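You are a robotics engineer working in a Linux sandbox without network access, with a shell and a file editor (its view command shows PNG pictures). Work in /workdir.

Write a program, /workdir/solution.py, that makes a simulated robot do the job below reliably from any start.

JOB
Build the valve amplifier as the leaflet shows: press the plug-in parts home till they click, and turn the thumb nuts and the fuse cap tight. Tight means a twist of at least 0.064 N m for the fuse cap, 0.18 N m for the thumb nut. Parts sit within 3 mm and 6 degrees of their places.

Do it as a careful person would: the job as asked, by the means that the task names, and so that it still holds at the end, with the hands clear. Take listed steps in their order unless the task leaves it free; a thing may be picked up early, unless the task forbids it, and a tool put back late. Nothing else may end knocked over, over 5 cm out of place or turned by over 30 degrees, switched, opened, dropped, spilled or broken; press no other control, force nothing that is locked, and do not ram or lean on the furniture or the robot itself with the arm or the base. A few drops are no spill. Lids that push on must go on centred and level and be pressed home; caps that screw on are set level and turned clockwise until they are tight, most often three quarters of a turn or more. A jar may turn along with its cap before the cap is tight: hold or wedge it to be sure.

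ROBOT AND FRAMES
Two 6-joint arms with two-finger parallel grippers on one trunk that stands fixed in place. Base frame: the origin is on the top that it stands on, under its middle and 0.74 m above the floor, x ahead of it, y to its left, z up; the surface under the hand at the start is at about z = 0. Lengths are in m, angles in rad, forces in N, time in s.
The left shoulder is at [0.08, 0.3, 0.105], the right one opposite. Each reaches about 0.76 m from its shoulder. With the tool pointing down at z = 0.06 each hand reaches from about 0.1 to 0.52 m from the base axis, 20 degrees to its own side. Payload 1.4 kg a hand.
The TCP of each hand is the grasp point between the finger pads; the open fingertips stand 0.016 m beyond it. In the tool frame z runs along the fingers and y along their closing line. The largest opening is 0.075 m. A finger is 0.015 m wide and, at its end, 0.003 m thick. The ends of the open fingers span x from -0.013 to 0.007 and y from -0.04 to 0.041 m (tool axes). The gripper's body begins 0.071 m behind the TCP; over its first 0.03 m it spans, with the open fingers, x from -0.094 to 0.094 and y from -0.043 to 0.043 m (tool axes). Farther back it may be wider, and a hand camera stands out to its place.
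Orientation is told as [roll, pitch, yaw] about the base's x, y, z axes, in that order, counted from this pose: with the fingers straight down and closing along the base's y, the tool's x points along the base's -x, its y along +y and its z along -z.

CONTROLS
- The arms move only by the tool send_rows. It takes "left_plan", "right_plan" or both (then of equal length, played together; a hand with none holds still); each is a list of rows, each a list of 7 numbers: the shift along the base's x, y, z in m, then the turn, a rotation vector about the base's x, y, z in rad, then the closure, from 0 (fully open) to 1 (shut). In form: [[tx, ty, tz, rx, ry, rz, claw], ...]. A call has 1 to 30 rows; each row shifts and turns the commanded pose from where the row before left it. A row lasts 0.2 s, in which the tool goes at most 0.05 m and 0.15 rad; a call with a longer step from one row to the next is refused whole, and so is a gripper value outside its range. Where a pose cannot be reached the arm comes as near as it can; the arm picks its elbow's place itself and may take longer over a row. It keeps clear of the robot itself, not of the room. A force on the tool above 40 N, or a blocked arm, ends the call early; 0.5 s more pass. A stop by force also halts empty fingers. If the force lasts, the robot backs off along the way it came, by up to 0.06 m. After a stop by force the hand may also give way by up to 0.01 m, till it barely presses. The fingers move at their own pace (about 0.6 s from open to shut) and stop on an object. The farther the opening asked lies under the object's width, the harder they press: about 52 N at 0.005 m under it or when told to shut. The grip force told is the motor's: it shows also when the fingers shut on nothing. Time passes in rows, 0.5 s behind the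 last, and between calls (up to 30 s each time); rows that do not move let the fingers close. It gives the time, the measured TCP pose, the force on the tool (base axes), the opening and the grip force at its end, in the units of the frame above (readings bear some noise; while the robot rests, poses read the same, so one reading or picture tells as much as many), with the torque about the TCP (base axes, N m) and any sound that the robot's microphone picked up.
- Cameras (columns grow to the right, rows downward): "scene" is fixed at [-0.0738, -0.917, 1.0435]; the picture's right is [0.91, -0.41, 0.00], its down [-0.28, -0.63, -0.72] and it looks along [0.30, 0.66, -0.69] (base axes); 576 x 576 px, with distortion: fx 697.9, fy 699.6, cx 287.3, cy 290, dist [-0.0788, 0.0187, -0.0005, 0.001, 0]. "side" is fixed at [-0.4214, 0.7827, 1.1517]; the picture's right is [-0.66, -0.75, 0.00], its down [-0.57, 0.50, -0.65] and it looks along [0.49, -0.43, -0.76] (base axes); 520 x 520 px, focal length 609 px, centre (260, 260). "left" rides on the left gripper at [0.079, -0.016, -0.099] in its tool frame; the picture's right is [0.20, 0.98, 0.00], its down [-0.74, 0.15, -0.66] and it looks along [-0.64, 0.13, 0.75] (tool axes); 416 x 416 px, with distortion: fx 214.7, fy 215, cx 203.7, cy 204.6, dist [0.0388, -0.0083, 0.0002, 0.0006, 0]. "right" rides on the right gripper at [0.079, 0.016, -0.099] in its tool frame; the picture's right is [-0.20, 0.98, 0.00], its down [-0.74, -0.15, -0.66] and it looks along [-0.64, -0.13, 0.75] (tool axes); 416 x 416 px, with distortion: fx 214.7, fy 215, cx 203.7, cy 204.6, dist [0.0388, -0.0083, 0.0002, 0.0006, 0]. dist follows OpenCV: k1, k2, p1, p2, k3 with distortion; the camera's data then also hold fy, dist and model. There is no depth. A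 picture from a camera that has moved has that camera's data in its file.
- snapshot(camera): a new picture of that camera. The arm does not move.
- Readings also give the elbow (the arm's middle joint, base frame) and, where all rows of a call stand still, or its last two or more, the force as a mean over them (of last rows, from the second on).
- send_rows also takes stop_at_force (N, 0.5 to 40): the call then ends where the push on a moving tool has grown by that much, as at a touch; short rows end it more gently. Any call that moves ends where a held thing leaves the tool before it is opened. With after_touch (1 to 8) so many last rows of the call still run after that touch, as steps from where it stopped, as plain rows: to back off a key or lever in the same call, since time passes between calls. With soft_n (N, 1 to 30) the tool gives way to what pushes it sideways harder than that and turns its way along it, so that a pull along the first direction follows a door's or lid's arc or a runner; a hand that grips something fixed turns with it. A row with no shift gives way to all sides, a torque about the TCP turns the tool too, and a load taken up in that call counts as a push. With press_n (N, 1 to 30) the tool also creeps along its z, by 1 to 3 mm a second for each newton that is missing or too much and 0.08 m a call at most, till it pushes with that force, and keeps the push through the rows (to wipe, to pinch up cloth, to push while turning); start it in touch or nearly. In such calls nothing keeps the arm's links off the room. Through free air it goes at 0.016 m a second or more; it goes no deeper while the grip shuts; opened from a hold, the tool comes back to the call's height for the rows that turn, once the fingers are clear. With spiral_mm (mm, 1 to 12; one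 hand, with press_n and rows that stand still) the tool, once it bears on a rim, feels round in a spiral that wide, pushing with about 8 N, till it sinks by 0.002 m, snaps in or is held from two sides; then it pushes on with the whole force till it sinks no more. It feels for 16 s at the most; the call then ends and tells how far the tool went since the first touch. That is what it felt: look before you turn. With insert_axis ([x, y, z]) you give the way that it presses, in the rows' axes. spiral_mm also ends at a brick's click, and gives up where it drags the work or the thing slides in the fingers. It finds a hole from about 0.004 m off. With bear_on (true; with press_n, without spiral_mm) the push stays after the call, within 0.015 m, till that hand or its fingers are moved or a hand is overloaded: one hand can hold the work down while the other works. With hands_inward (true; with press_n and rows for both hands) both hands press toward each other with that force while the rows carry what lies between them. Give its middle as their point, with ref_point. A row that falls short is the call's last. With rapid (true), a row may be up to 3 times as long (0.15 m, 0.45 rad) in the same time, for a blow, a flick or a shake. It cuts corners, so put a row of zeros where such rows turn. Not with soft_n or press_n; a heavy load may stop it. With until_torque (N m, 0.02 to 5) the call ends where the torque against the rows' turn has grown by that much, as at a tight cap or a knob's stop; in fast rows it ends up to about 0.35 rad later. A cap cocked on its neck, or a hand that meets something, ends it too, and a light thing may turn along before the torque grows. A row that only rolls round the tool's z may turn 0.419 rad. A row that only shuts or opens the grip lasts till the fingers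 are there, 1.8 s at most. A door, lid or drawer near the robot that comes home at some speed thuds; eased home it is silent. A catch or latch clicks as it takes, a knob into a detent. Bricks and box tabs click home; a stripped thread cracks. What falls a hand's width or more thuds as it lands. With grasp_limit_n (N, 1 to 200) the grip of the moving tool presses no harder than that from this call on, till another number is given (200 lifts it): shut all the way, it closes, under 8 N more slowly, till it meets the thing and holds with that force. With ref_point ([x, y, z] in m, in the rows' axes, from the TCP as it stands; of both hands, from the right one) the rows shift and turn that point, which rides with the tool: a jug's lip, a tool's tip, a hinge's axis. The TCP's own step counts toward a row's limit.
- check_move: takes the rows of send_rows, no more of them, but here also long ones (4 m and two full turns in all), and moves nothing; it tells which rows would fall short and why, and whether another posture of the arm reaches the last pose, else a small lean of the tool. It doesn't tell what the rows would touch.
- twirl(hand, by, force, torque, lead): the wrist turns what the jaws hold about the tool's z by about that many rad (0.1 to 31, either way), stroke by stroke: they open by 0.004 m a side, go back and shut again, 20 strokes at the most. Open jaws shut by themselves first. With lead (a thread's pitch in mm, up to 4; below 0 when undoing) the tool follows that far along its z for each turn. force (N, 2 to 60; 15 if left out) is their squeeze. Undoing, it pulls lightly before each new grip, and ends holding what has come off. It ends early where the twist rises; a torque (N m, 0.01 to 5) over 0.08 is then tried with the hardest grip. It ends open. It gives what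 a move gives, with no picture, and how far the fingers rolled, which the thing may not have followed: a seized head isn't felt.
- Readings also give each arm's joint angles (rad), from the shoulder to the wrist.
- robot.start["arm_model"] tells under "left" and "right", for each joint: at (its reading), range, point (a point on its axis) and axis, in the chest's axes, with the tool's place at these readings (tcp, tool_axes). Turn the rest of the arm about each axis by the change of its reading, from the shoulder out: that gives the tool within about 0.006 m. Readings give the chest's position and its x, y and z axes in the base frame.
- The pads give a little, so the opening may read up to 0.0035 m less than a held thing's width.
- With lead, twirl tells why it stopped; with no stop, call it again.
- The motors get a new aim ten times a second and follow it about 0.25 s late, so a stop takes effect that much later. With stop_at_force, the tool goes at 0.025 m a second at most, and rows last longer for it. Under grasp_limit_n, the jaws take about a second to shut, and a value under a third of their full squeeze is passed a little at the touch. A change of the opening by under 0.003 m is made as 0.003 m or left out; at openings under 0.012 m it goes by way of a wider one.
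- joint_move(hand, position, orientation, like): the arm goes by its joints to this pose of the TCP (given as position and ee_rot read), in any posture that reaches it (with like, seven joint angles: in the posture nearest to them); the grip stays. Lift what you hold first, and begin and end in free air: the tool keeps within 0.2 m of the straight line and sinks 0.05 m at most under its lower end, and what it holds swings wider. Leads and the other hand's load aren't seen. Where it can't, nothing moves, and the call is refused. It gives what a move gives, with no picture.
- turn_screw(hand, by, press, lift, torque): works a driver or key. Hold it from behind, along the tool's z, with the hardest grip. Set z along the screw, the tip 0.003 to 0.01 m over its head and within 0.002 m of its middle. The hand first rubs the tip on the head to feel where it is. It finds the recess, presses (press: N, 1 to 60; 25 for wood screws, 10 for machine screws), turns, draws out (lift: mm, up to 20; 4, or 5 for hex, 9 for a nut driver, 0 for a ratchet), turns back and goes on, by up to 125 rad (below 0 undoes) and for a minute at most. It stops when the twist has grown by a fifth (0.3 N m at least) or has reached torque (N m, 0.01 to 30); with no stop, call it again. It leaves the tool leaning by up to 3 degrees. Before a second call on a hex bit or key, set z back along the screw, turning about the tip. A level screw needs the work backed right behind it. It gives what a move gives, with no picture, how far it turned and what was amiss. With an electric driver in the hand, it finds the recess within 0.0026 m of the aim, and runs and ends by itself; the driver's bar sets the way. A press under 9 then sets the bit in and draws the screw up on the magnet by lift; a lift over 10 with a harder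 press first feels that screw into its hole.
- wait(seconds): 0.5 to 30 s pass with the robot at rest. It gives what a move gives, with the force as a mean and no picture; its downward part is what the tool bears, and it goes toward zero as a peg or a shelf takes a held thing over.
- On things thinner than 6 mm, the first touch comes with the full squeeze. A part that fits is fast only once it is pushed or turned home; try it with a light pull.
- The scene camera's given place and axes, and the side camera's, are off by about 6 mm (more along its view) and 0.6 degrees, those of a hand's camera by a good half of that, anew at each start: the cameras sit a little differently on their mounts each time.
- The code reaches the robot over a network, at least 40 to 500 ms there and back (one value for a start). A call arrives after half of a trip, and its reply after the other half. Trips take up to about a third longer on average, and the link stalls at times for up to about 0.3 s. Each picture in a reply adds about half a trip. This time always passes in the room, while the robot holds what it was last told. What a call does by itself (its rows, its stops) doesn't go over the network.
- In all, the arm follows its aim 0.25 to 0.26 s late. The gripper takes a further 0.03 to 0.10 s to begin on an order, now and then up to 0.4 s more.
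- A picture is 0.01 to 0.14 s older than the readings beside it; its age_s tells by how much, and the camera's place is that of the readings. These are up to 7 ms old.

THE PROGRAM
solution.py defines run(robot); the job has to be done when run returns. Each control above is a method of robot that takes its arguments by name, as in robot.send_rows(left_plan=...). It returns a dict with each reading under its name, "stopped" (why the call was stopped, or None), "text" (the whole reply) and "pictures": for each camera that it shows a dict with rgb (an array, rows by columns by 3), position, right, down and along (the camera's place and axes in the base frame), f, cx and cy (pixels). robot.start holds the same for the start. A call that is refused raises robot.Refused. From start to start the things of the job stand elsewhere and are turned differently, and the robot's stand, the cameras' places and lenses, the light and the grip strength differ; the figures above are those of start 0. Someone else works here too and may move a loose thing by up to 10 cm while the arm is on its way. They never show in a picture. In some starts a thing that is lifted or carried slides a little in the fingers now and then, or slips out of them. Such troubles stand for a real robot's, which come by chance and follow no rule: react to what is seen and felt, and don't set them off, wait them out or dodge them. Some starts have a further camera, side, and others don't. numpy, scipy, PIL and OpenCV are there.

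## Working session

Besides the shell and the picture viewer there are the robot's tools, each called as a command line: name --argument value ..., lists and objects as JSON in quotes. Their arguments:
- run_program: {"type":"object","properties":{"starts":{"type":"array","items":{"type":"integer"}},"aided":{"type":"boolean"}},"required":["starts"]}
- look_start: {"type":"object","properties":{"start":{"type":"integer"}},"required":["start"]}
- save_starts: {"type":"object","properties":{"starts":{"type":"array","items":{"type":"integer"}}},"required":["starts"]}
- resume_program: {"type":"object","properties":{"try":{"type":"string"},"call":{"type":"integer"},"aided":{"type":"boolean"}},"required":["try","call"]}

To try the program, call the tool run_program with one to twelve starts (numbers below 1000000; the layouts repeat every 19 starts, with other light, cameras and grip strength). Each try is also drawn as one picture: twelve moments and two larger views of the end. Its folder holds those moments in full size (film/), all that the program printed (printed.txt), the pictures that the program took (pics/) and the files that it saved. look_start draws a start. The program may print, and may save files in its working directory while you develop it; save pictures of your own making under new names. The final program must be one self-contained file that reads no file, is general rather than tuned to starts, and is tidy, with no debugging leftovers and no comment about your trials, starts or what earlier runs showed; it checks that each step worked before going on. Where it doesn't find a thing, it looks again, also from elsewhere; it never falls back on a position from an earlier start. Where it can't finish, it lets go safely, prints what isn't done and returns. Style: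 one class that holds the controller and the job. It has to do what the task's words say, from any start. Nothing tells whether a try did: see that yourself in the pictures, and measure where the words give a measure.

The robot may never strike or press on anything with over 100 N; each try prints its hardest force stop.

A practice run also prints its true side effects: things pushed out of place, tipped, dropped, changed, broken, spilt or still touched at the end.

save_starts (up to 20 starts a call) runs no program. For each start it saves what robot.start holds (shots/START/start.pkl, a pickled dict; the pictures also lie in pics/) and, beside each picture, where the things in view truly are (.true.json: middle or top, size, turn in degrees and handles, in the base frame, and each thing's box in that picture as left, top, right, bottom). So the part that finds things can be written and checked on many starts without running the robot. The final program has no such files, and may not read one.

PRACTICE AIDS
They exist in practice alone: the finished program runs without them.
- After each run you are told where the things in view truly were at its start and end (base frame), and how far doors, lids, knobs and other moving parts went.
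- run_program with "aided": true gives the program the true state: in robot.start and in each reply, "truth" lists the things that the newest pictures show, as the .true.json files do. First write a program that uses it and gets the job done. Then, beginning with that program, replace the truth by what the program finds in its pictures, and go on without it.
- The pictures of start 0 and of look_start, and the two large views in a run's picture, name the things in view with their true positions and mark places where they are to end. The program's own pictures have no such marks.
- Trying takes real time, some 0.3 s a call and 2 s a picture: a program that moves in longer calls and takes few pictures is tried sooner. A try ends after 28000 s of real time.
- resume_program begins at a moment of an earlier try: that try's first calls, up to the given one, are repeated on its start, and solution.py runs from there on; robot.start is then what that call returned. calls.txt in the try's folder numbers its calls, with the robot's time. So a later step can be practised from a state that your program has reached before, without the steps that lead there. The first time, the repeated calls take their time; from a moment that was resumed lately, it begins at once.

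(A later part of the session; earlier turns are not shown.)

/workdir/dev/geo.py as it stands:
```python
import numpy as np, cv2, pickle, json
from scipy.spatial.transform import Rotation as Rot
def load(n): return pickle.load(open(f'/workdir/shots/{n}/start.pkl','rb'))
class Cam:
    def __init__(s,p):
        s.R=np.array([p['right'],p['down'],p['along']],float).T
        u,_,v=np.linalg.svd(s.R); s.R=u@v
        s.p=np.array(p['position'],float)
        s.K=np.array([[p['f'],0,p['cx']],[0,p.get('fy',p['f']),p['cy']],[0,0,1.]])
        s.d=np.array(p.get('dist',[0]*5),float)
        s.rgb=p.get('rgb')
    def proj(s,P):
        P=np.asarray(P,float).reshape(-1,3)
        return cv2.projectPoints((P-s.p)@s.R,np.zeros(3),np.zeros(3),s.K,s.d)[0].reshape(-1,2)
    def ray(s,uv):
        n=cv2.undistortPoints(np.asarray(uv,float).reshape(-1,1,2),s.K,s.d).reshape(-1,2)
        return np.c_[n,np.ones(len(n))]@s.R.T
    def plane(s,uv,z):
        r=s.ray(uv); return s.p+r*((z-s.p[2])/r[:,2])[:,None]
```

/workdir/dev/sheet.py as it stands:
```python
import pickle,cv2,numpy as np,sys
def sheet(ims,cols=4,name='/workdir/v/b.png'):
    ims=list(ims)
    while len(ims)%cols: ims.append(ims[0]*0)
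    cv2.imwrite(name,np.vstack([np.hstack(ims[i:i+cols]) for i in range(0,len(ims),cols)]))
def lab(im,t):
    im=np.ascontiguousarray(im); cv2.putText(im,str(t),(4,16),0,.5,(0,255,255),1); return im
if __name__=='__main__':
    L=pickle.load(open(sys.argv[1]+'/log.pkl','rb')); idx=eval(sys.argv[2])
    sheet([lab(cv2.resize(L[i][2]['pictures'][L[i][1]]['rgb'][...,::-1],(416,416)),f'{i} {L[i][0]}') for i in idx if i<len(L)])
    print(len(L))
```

View /workdir/v/a.png

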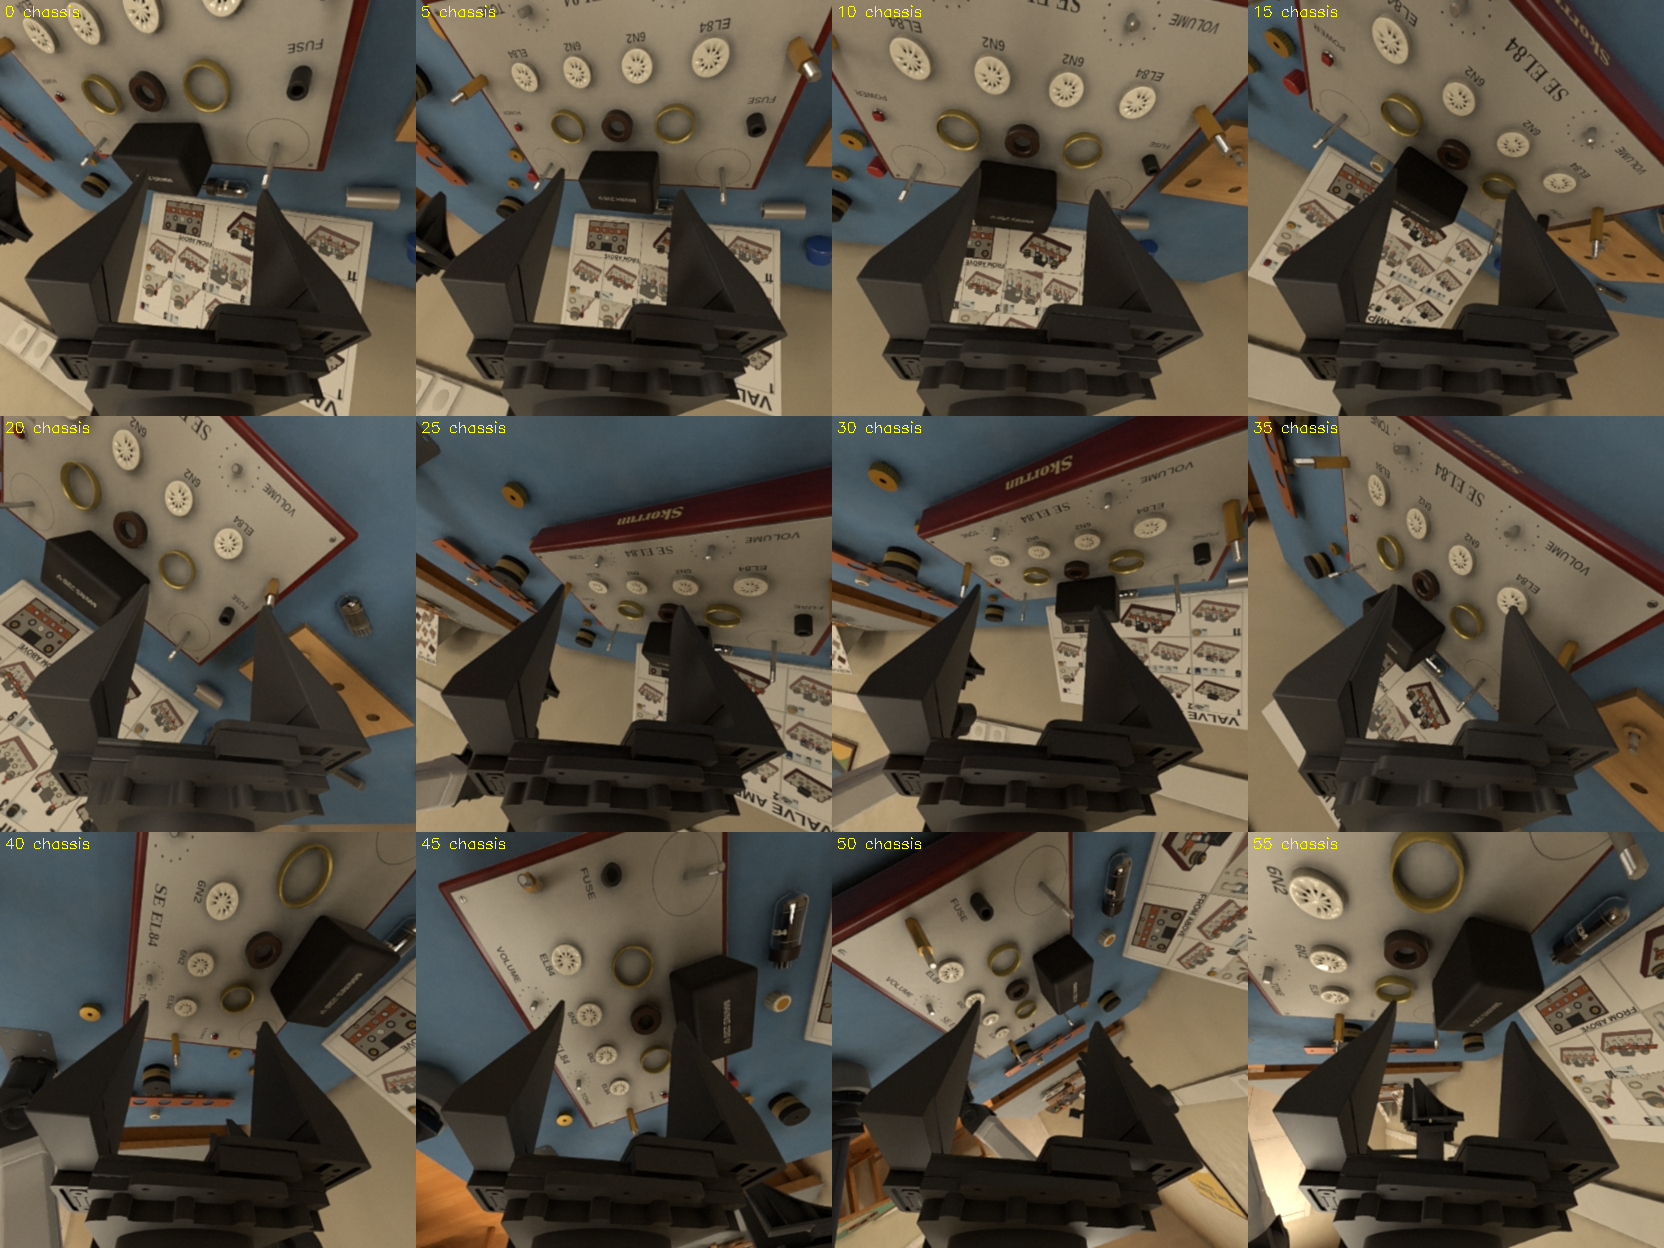

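View /workdir/v/b.png

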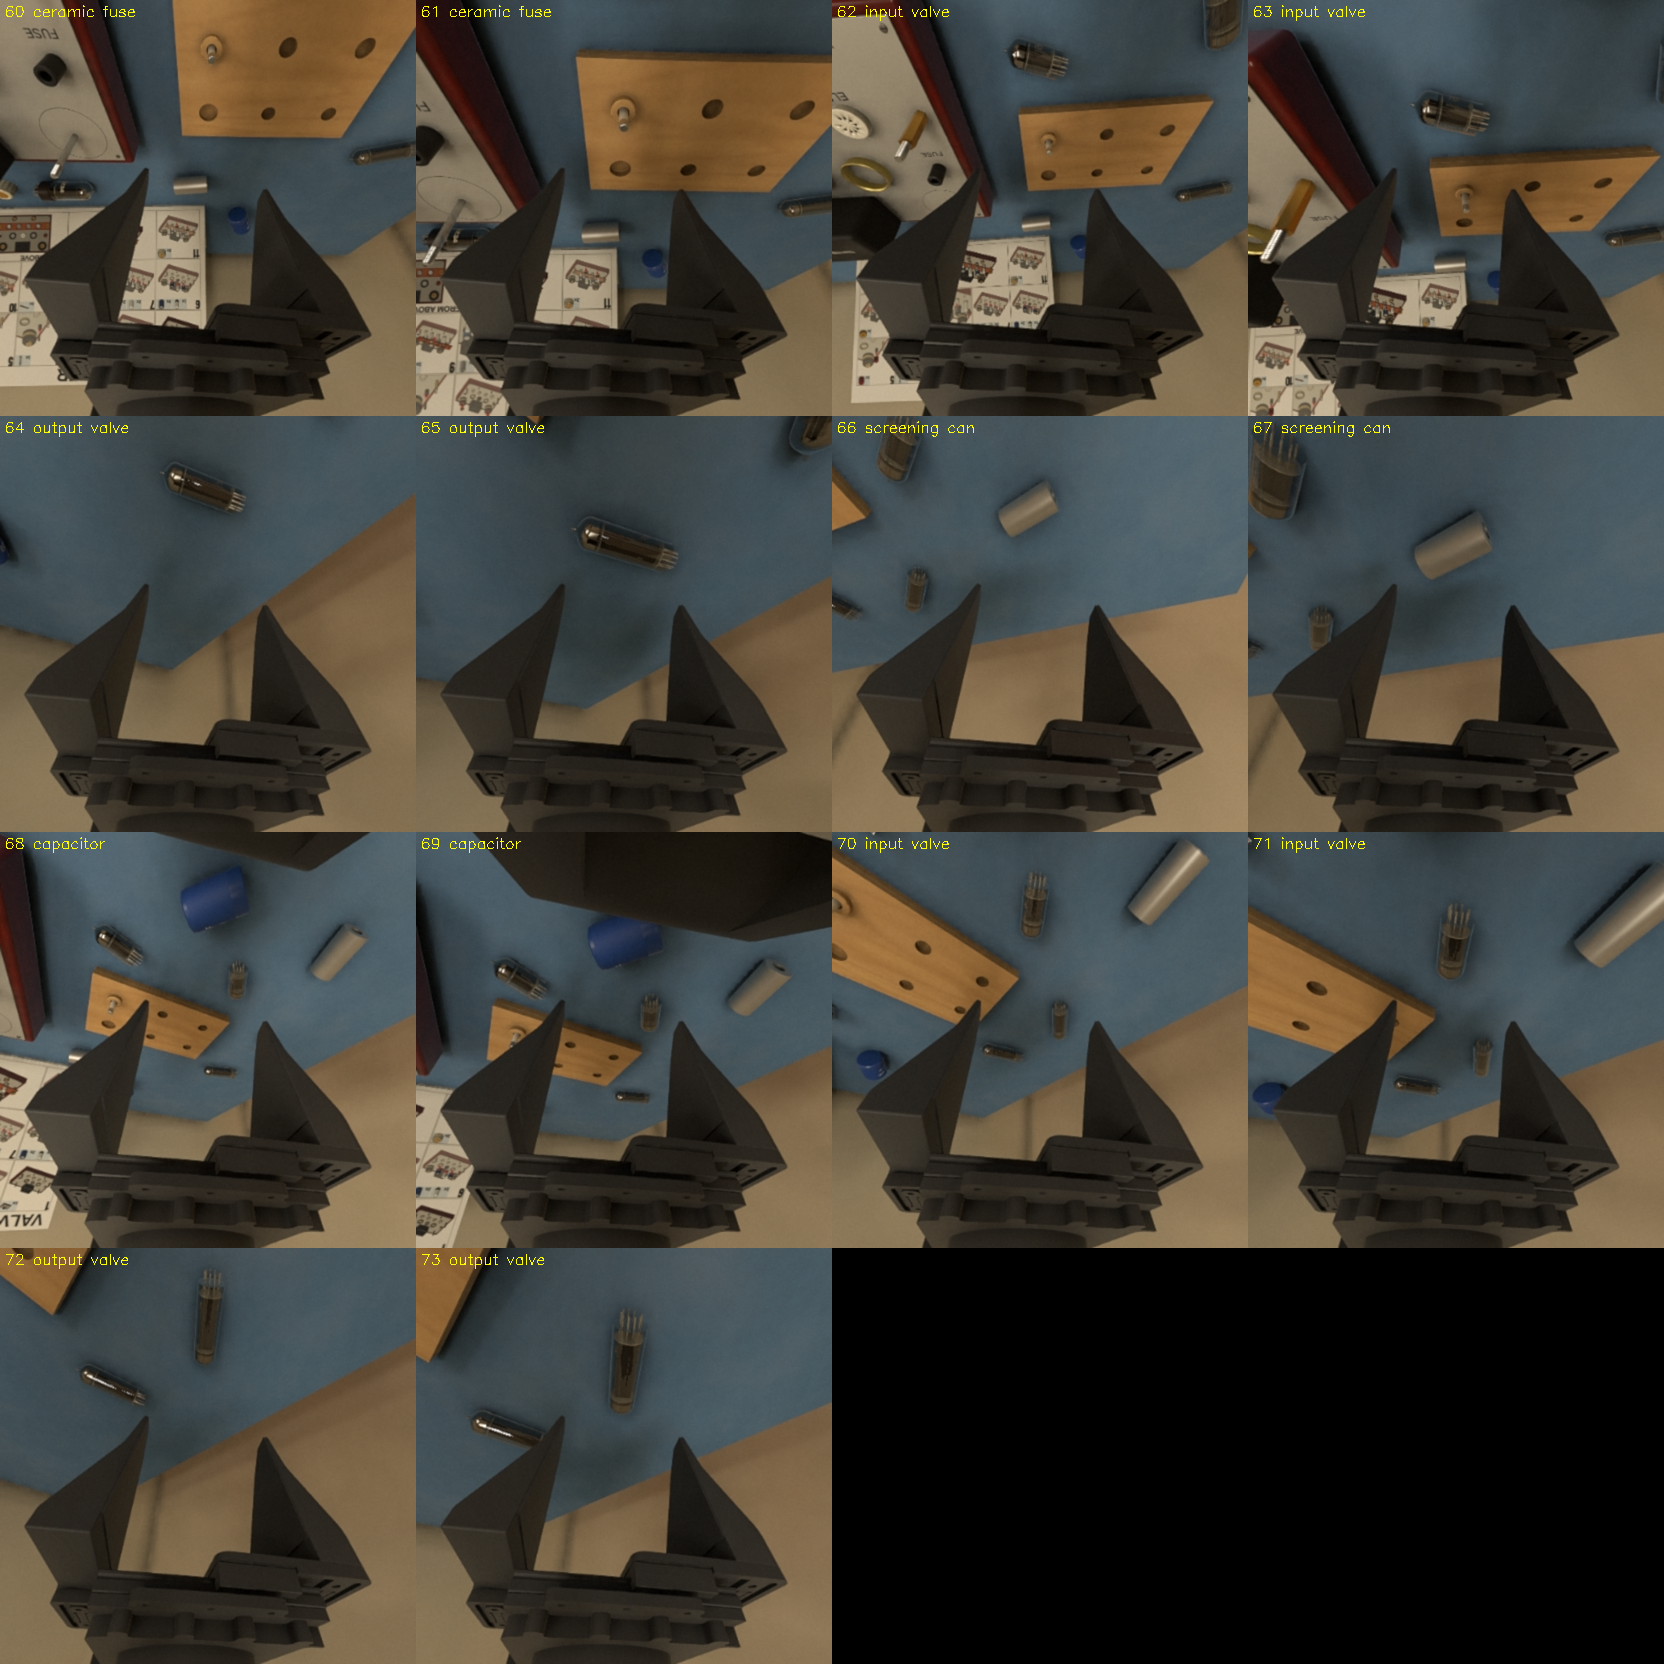

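```bash
cd /workdir; cat > dev/zoom.py <<'EOF'
import pickle,cv2,numpy as np,sys
from sheet import *
def zoom(rgb,box,k=4,grid=True,gam=1):
    x0,y0,x1,y1=box
    im=rgb[y0:y1,x0:x1,::-1]
    if gam!=1: im=(255*(im/255.)**gam).astype(np.uint8)
    im=cv2.resize(im,None,fx=k,fy=k,interpolation=cv2.INTER_CUBIC)
    if grid:
        for x in range((x0+19)//20*20,x1,20):
            X=int((x-x0+.5)*k); cv2.line(im,(X,0),(X,6),(0,255,255)); cv2.putText(im,str(x),(X-12,18),0,.35,(0,255,255))
        for y in range((y0+19)//20*20,y1,20):
            Y=int((y-y0+.5)*k); cv2.line(im,(0,Y),(6,Y),(0,255,255)); cv2.putText(im,str(y),(8,Y+4),0,.35,(0,255,255))
    return im
def pics(run):
    L=pickle.load(open(run+'/log.pkl','rb')); return [l[2]['pictures'][l[1]] for l in L]
EOF
cd dev; python3 -c "
from zoom import *
P=pics('../runs/004_start18')
sheet([zoom(P[i]['rgb'],(0,0,416,210),4,gam=.8) for i in (5,55)],1,'../v/a.png')
sheet([zoom(P[i]['rgb'],(0,0,416,210),4,gam=.8) for i in (50,30)],1,'../v/b.png')
"
```

```text
(no output)
```

View /workdir/v/a.png

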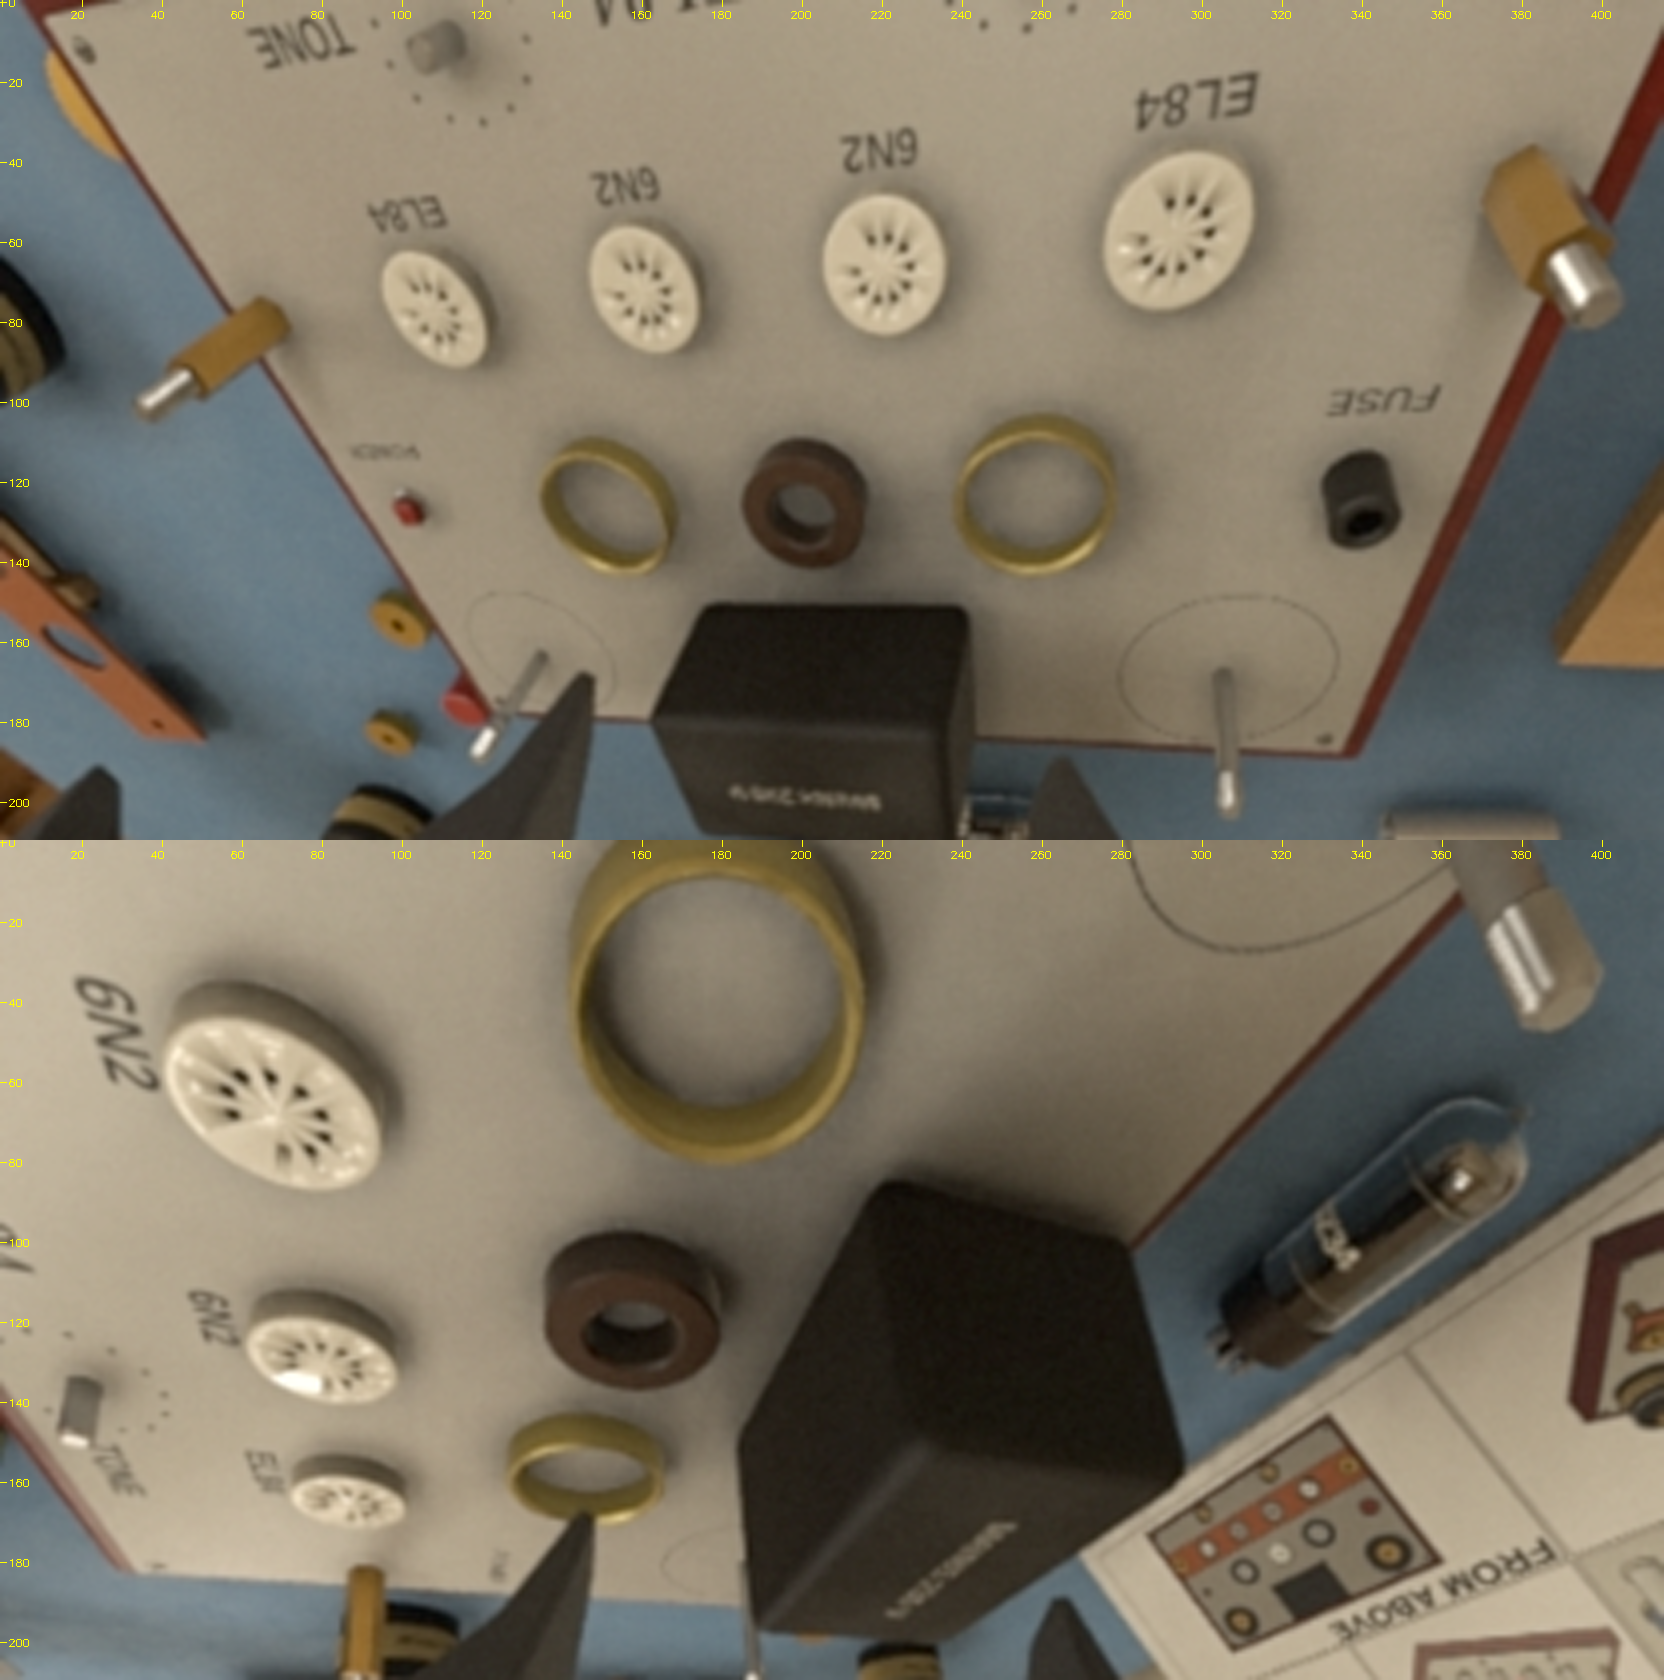

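View /workdir/v/b.png

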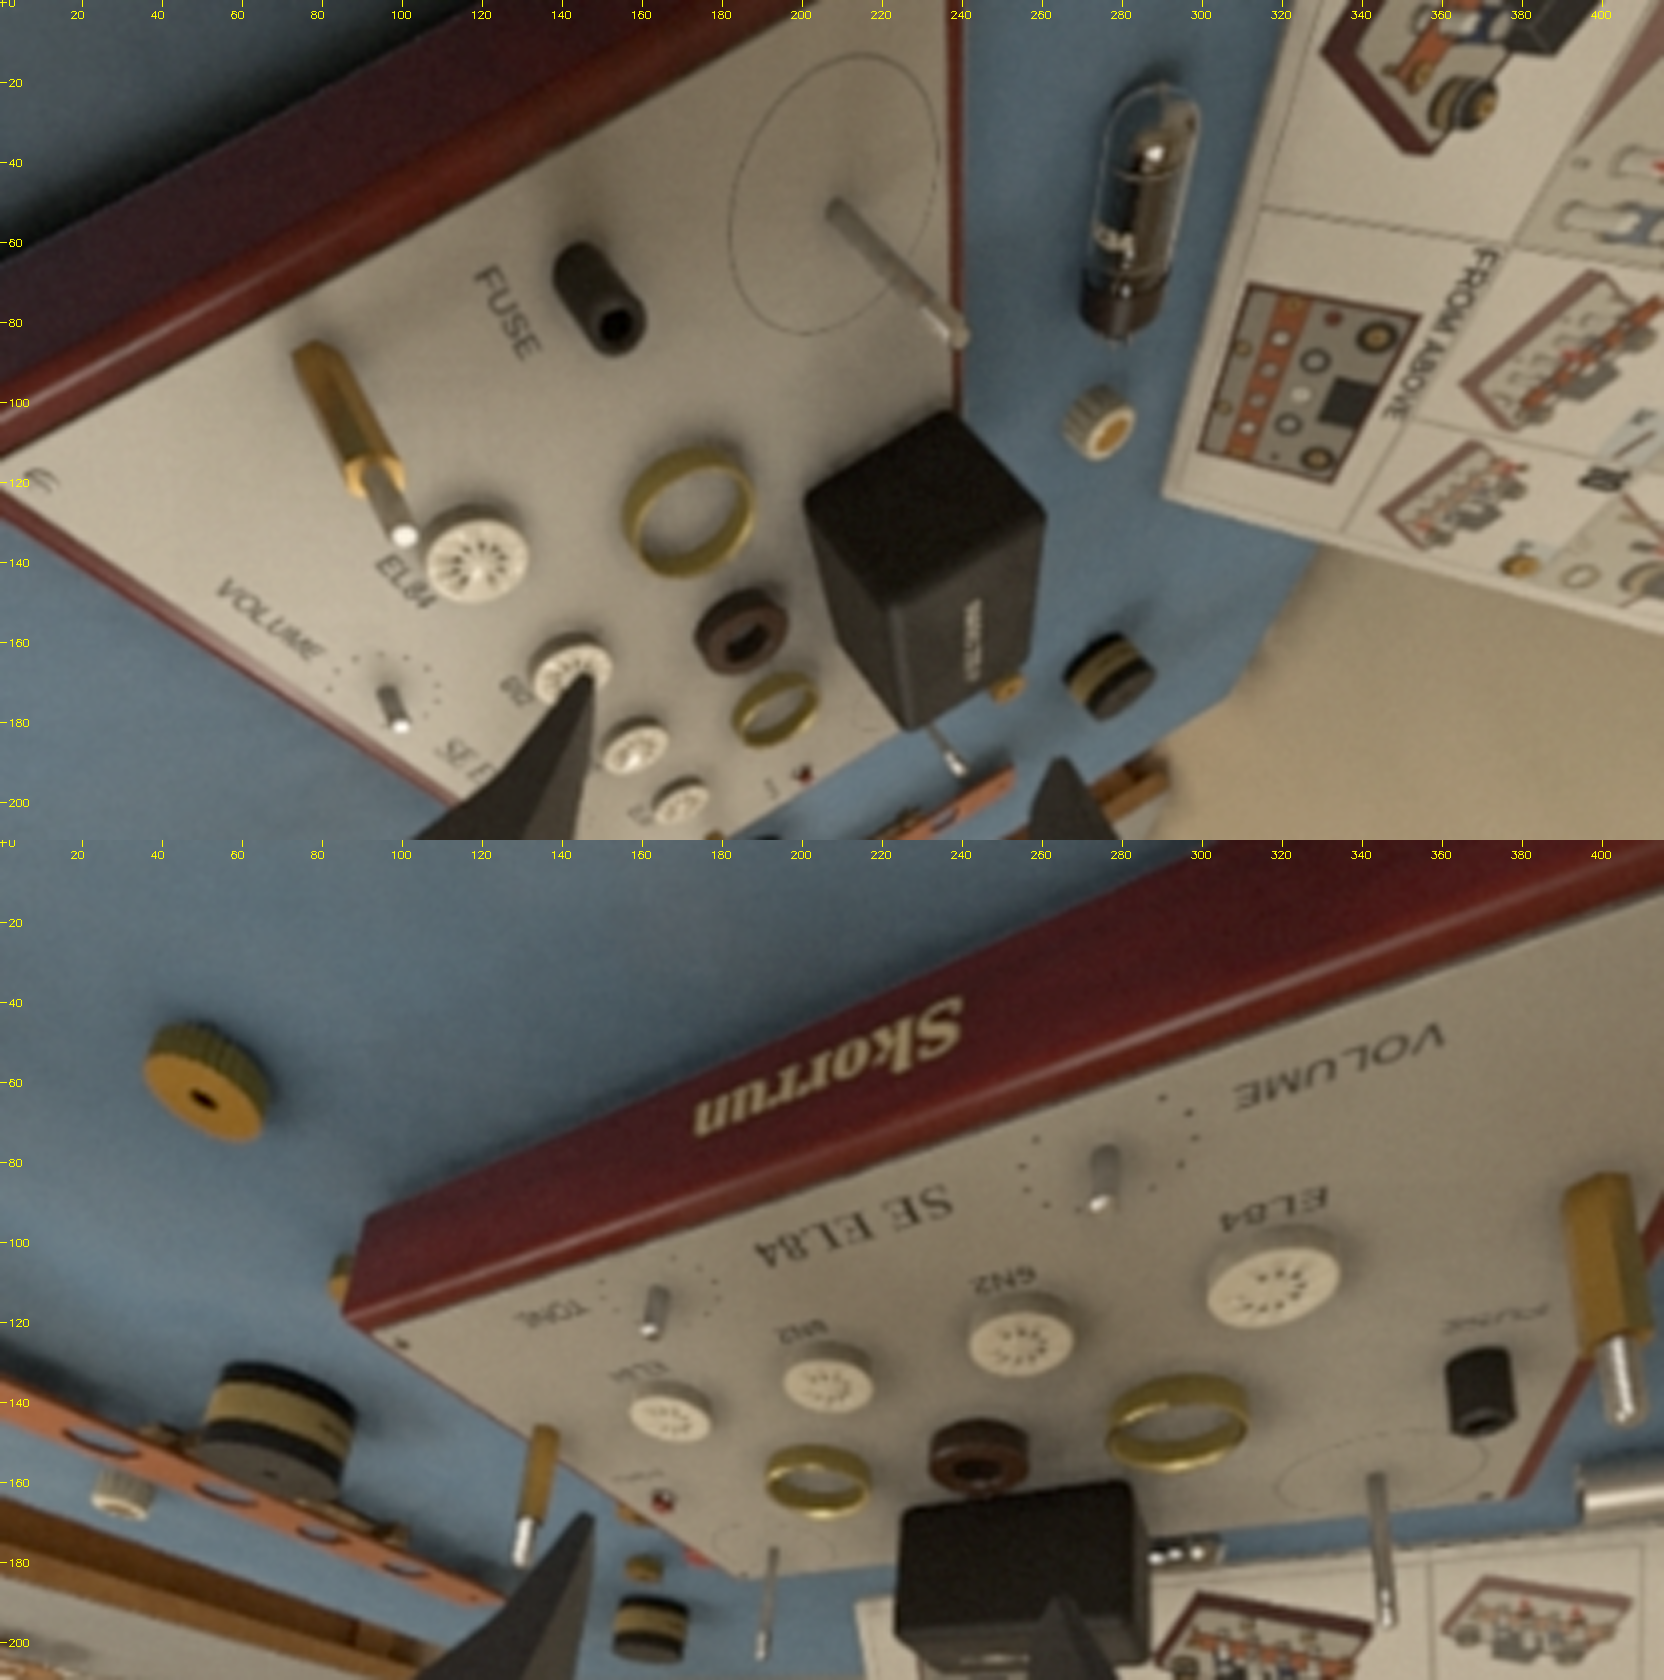

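```bash
cd /workdir/dev; cat > ba0.py <<'EOF'
from geo import *; from zoom import *
from scipy.optimize import least_squares
np.set_printoptions(precision=4,suppress=True,linewidth=150)
P=pics('../runs/004_start18')
O={5:dict(s1=(1178,230),s2=(884,264),s3=(643,289),s4=(434,309),r1=(1035,505),oc=(803,512),r2=(606,514),fu=(1363,519),b1=(1223,675),t1=(1229,810),b2=(541,657),t2=(481,752),p1=(1593,305),p2=(146,408),cbl=(1341,755),cfr=(44,15),k2=(425,55),lamp=(410,512),m1=(655,722),m2=(945,735),m3=(705,604),m4=(965,606),sc1=(1325,739),sc2=(85,50)),
55:dict(s2=(272,263),s3=(320,519),s4=(348,662),r1=(718,176),oc=(632,488),r2=(585,643),t1=(1560,155),k2=(76,600),cfr=(133,730),m1=(752,785),m2=(920,595),m3=(740,605),m4=(885,340),sc2=(157,726),m5=(1183,630)),
50:dict(s1=(477,560),s2=(571,678),s3=(636,750),s4=(683,803),r1=(694,525),oc=(746,640),r2=(779,714),fu=(617,323),b1=(835,208),t1=(958,335),t2=(958,768),p1=(404,536),k1=(401,725),sc3=(38,480),m2=(880,605),m4=(806,495),m1=(908,730),m5=(1045,515),lamp=(804,775),cbl=(945,-1000)),
30:dict(s1=(1273,447),s2=(1021,503),s3=(828,547),s4=(669,579),r1=(1177,598),oc=(977,627),r2=(817,654),fu=(1481,583),b1=(1376,637),t1=(1388,783),b2=(773,712),t2=(762,816),p1=(1628,578),p2=(521,722),k1=(1100,362),k2=(651,492),cfr=(372,488),cbl=(1507,657),sc1=(1487,656),sc2=(401,503),lamp=(663,663))}
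del O[50]['cbl']
names=sorted({k for o in O.values() for k in o})
Rc=Rot.from_euler('z',-89,degrees=True).as_matrix(); pc=np.array([.311,.03,0])
cams={i:Cam(P[i]) for i in O}
for c in cams.values(): c.R=Rc.T@c.R; c.p=Rc.T@(c.p-pc)
X0=[]
for n in names:
    i=[i for i in O if n in O[i]][0]
    X0.append(cams[i].plane(np.array(O[i][n])/4-.375,.05)[0])
import copy
def res(x):
    X=dict(zip(names,x[:3*len(names)].reshape(-1,3))); D=x[3*len(names):].reshape(-1,6); r=[]
    for (i,o),d in zip(O.items(),D):
        c=copy.copy(cams[i]); c.R=Rot.from_rotvec(d[:3]).as_matrix()@c.R; c.p=c.p+d[3:]
        r+=list((c.proj([X[n] for n in o])-(np.array(list(o.values()))/4-.375)).ravel())
        r+=list(d[:3]/.05)+list(d[3:]/.01)
    for a,b in (('s1','s4'),('s2','s3'),('r1','r2'),('b1','b2'),('t1','t2'),('p1','p2'),('k1','k2')):
        r+=list((X[a]*[-1,1,1]-X[b])/.0003)
    r+=list((X['cbl']*[-1,-1,1]-X['cfr'])/.0003)
    r+=[(X['sc3'][2]-X['sc2'][2])/.0003,(X['b1'][2]-X['cfr'][2])/.0003]
    return np.array(r)
s=least_squares(res,np.r_[np.ravel(X0),np.zeros(24)],loss='soft_l1')
for n,x in zip(names,s.x.reshape(-1,3)): print(n,x*1e3)
print(s.x[-24:].reshape(-1,6)*[57,57,57,1e3,1e3,1e3]); print(np.abs(s.fun).mean(),np.abs(s.fun).max())
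EOF
python3 ba0.py
```

```text
b1 [-119.1055   75.9172   52.5316]
b2 [119.1326  75.9332  52.5763]
cbl [-158.612   107.8209   52.4613]
cfr [ 158.6265 -107.8281   52.5027]
fu [-135.9068   12.5132   71.3369]
k1 [-58.4931 -92.0631  66.3504]
k2 [ 58.5387 -91.9957  66.3966]
lamp [136.5007  12.9536  56.4781]
m1 [ 40.4843  48.781  109.1255]
m2 [-45.5209  46.6776 110.3604]
m3 [42.6396 49.1052 56.4004]
m4 [-42.811   49.4102  55.9435]
m5 [-42.8179 104.1627 108.102 ]
oc [ 0.0395 12.3158 61.7467]
p1 [-146.0383  -44.7831  105.5319]
p2 [146.0223 -44.7952 105.4977]
r1 [-63.1903  12.2199  61.0675]
r2 [63.134  12.2609 61.0701]
s1 [-89.2249 -45.2032  59.2977]
s2 [-29.4744 -45.4052  59.4486]
s3 [ 29.4578 -45.3947  59.4613]
s4 [ 89.2418 -45.1899  59.3158]
sc1 [-152.5744  102.5463   51.35  ]
sc2 [ 153.4383 -101.0455   53.2648]
sc3 [-152.5074 -101.0664   53.2648]
t1 [-118.6387   76.1904  105.0048]
t2 [118.63    76.1418 104.9497]
[[ 1.7302  4.135  -4.8164 -5.3451 -0.1392 -3.0091]
 [ 2.954   4.779  -3.0255 -3.9159  7.2753  1.9504]
 [ 2.898   4.593  -3.0504  0.287   6.2401  5.2936]
 [ 3.2009  5.4043 -4.1138 -9.0916  5.55   -3.9969]]
0.32745339394203465 1.896236554427932
```

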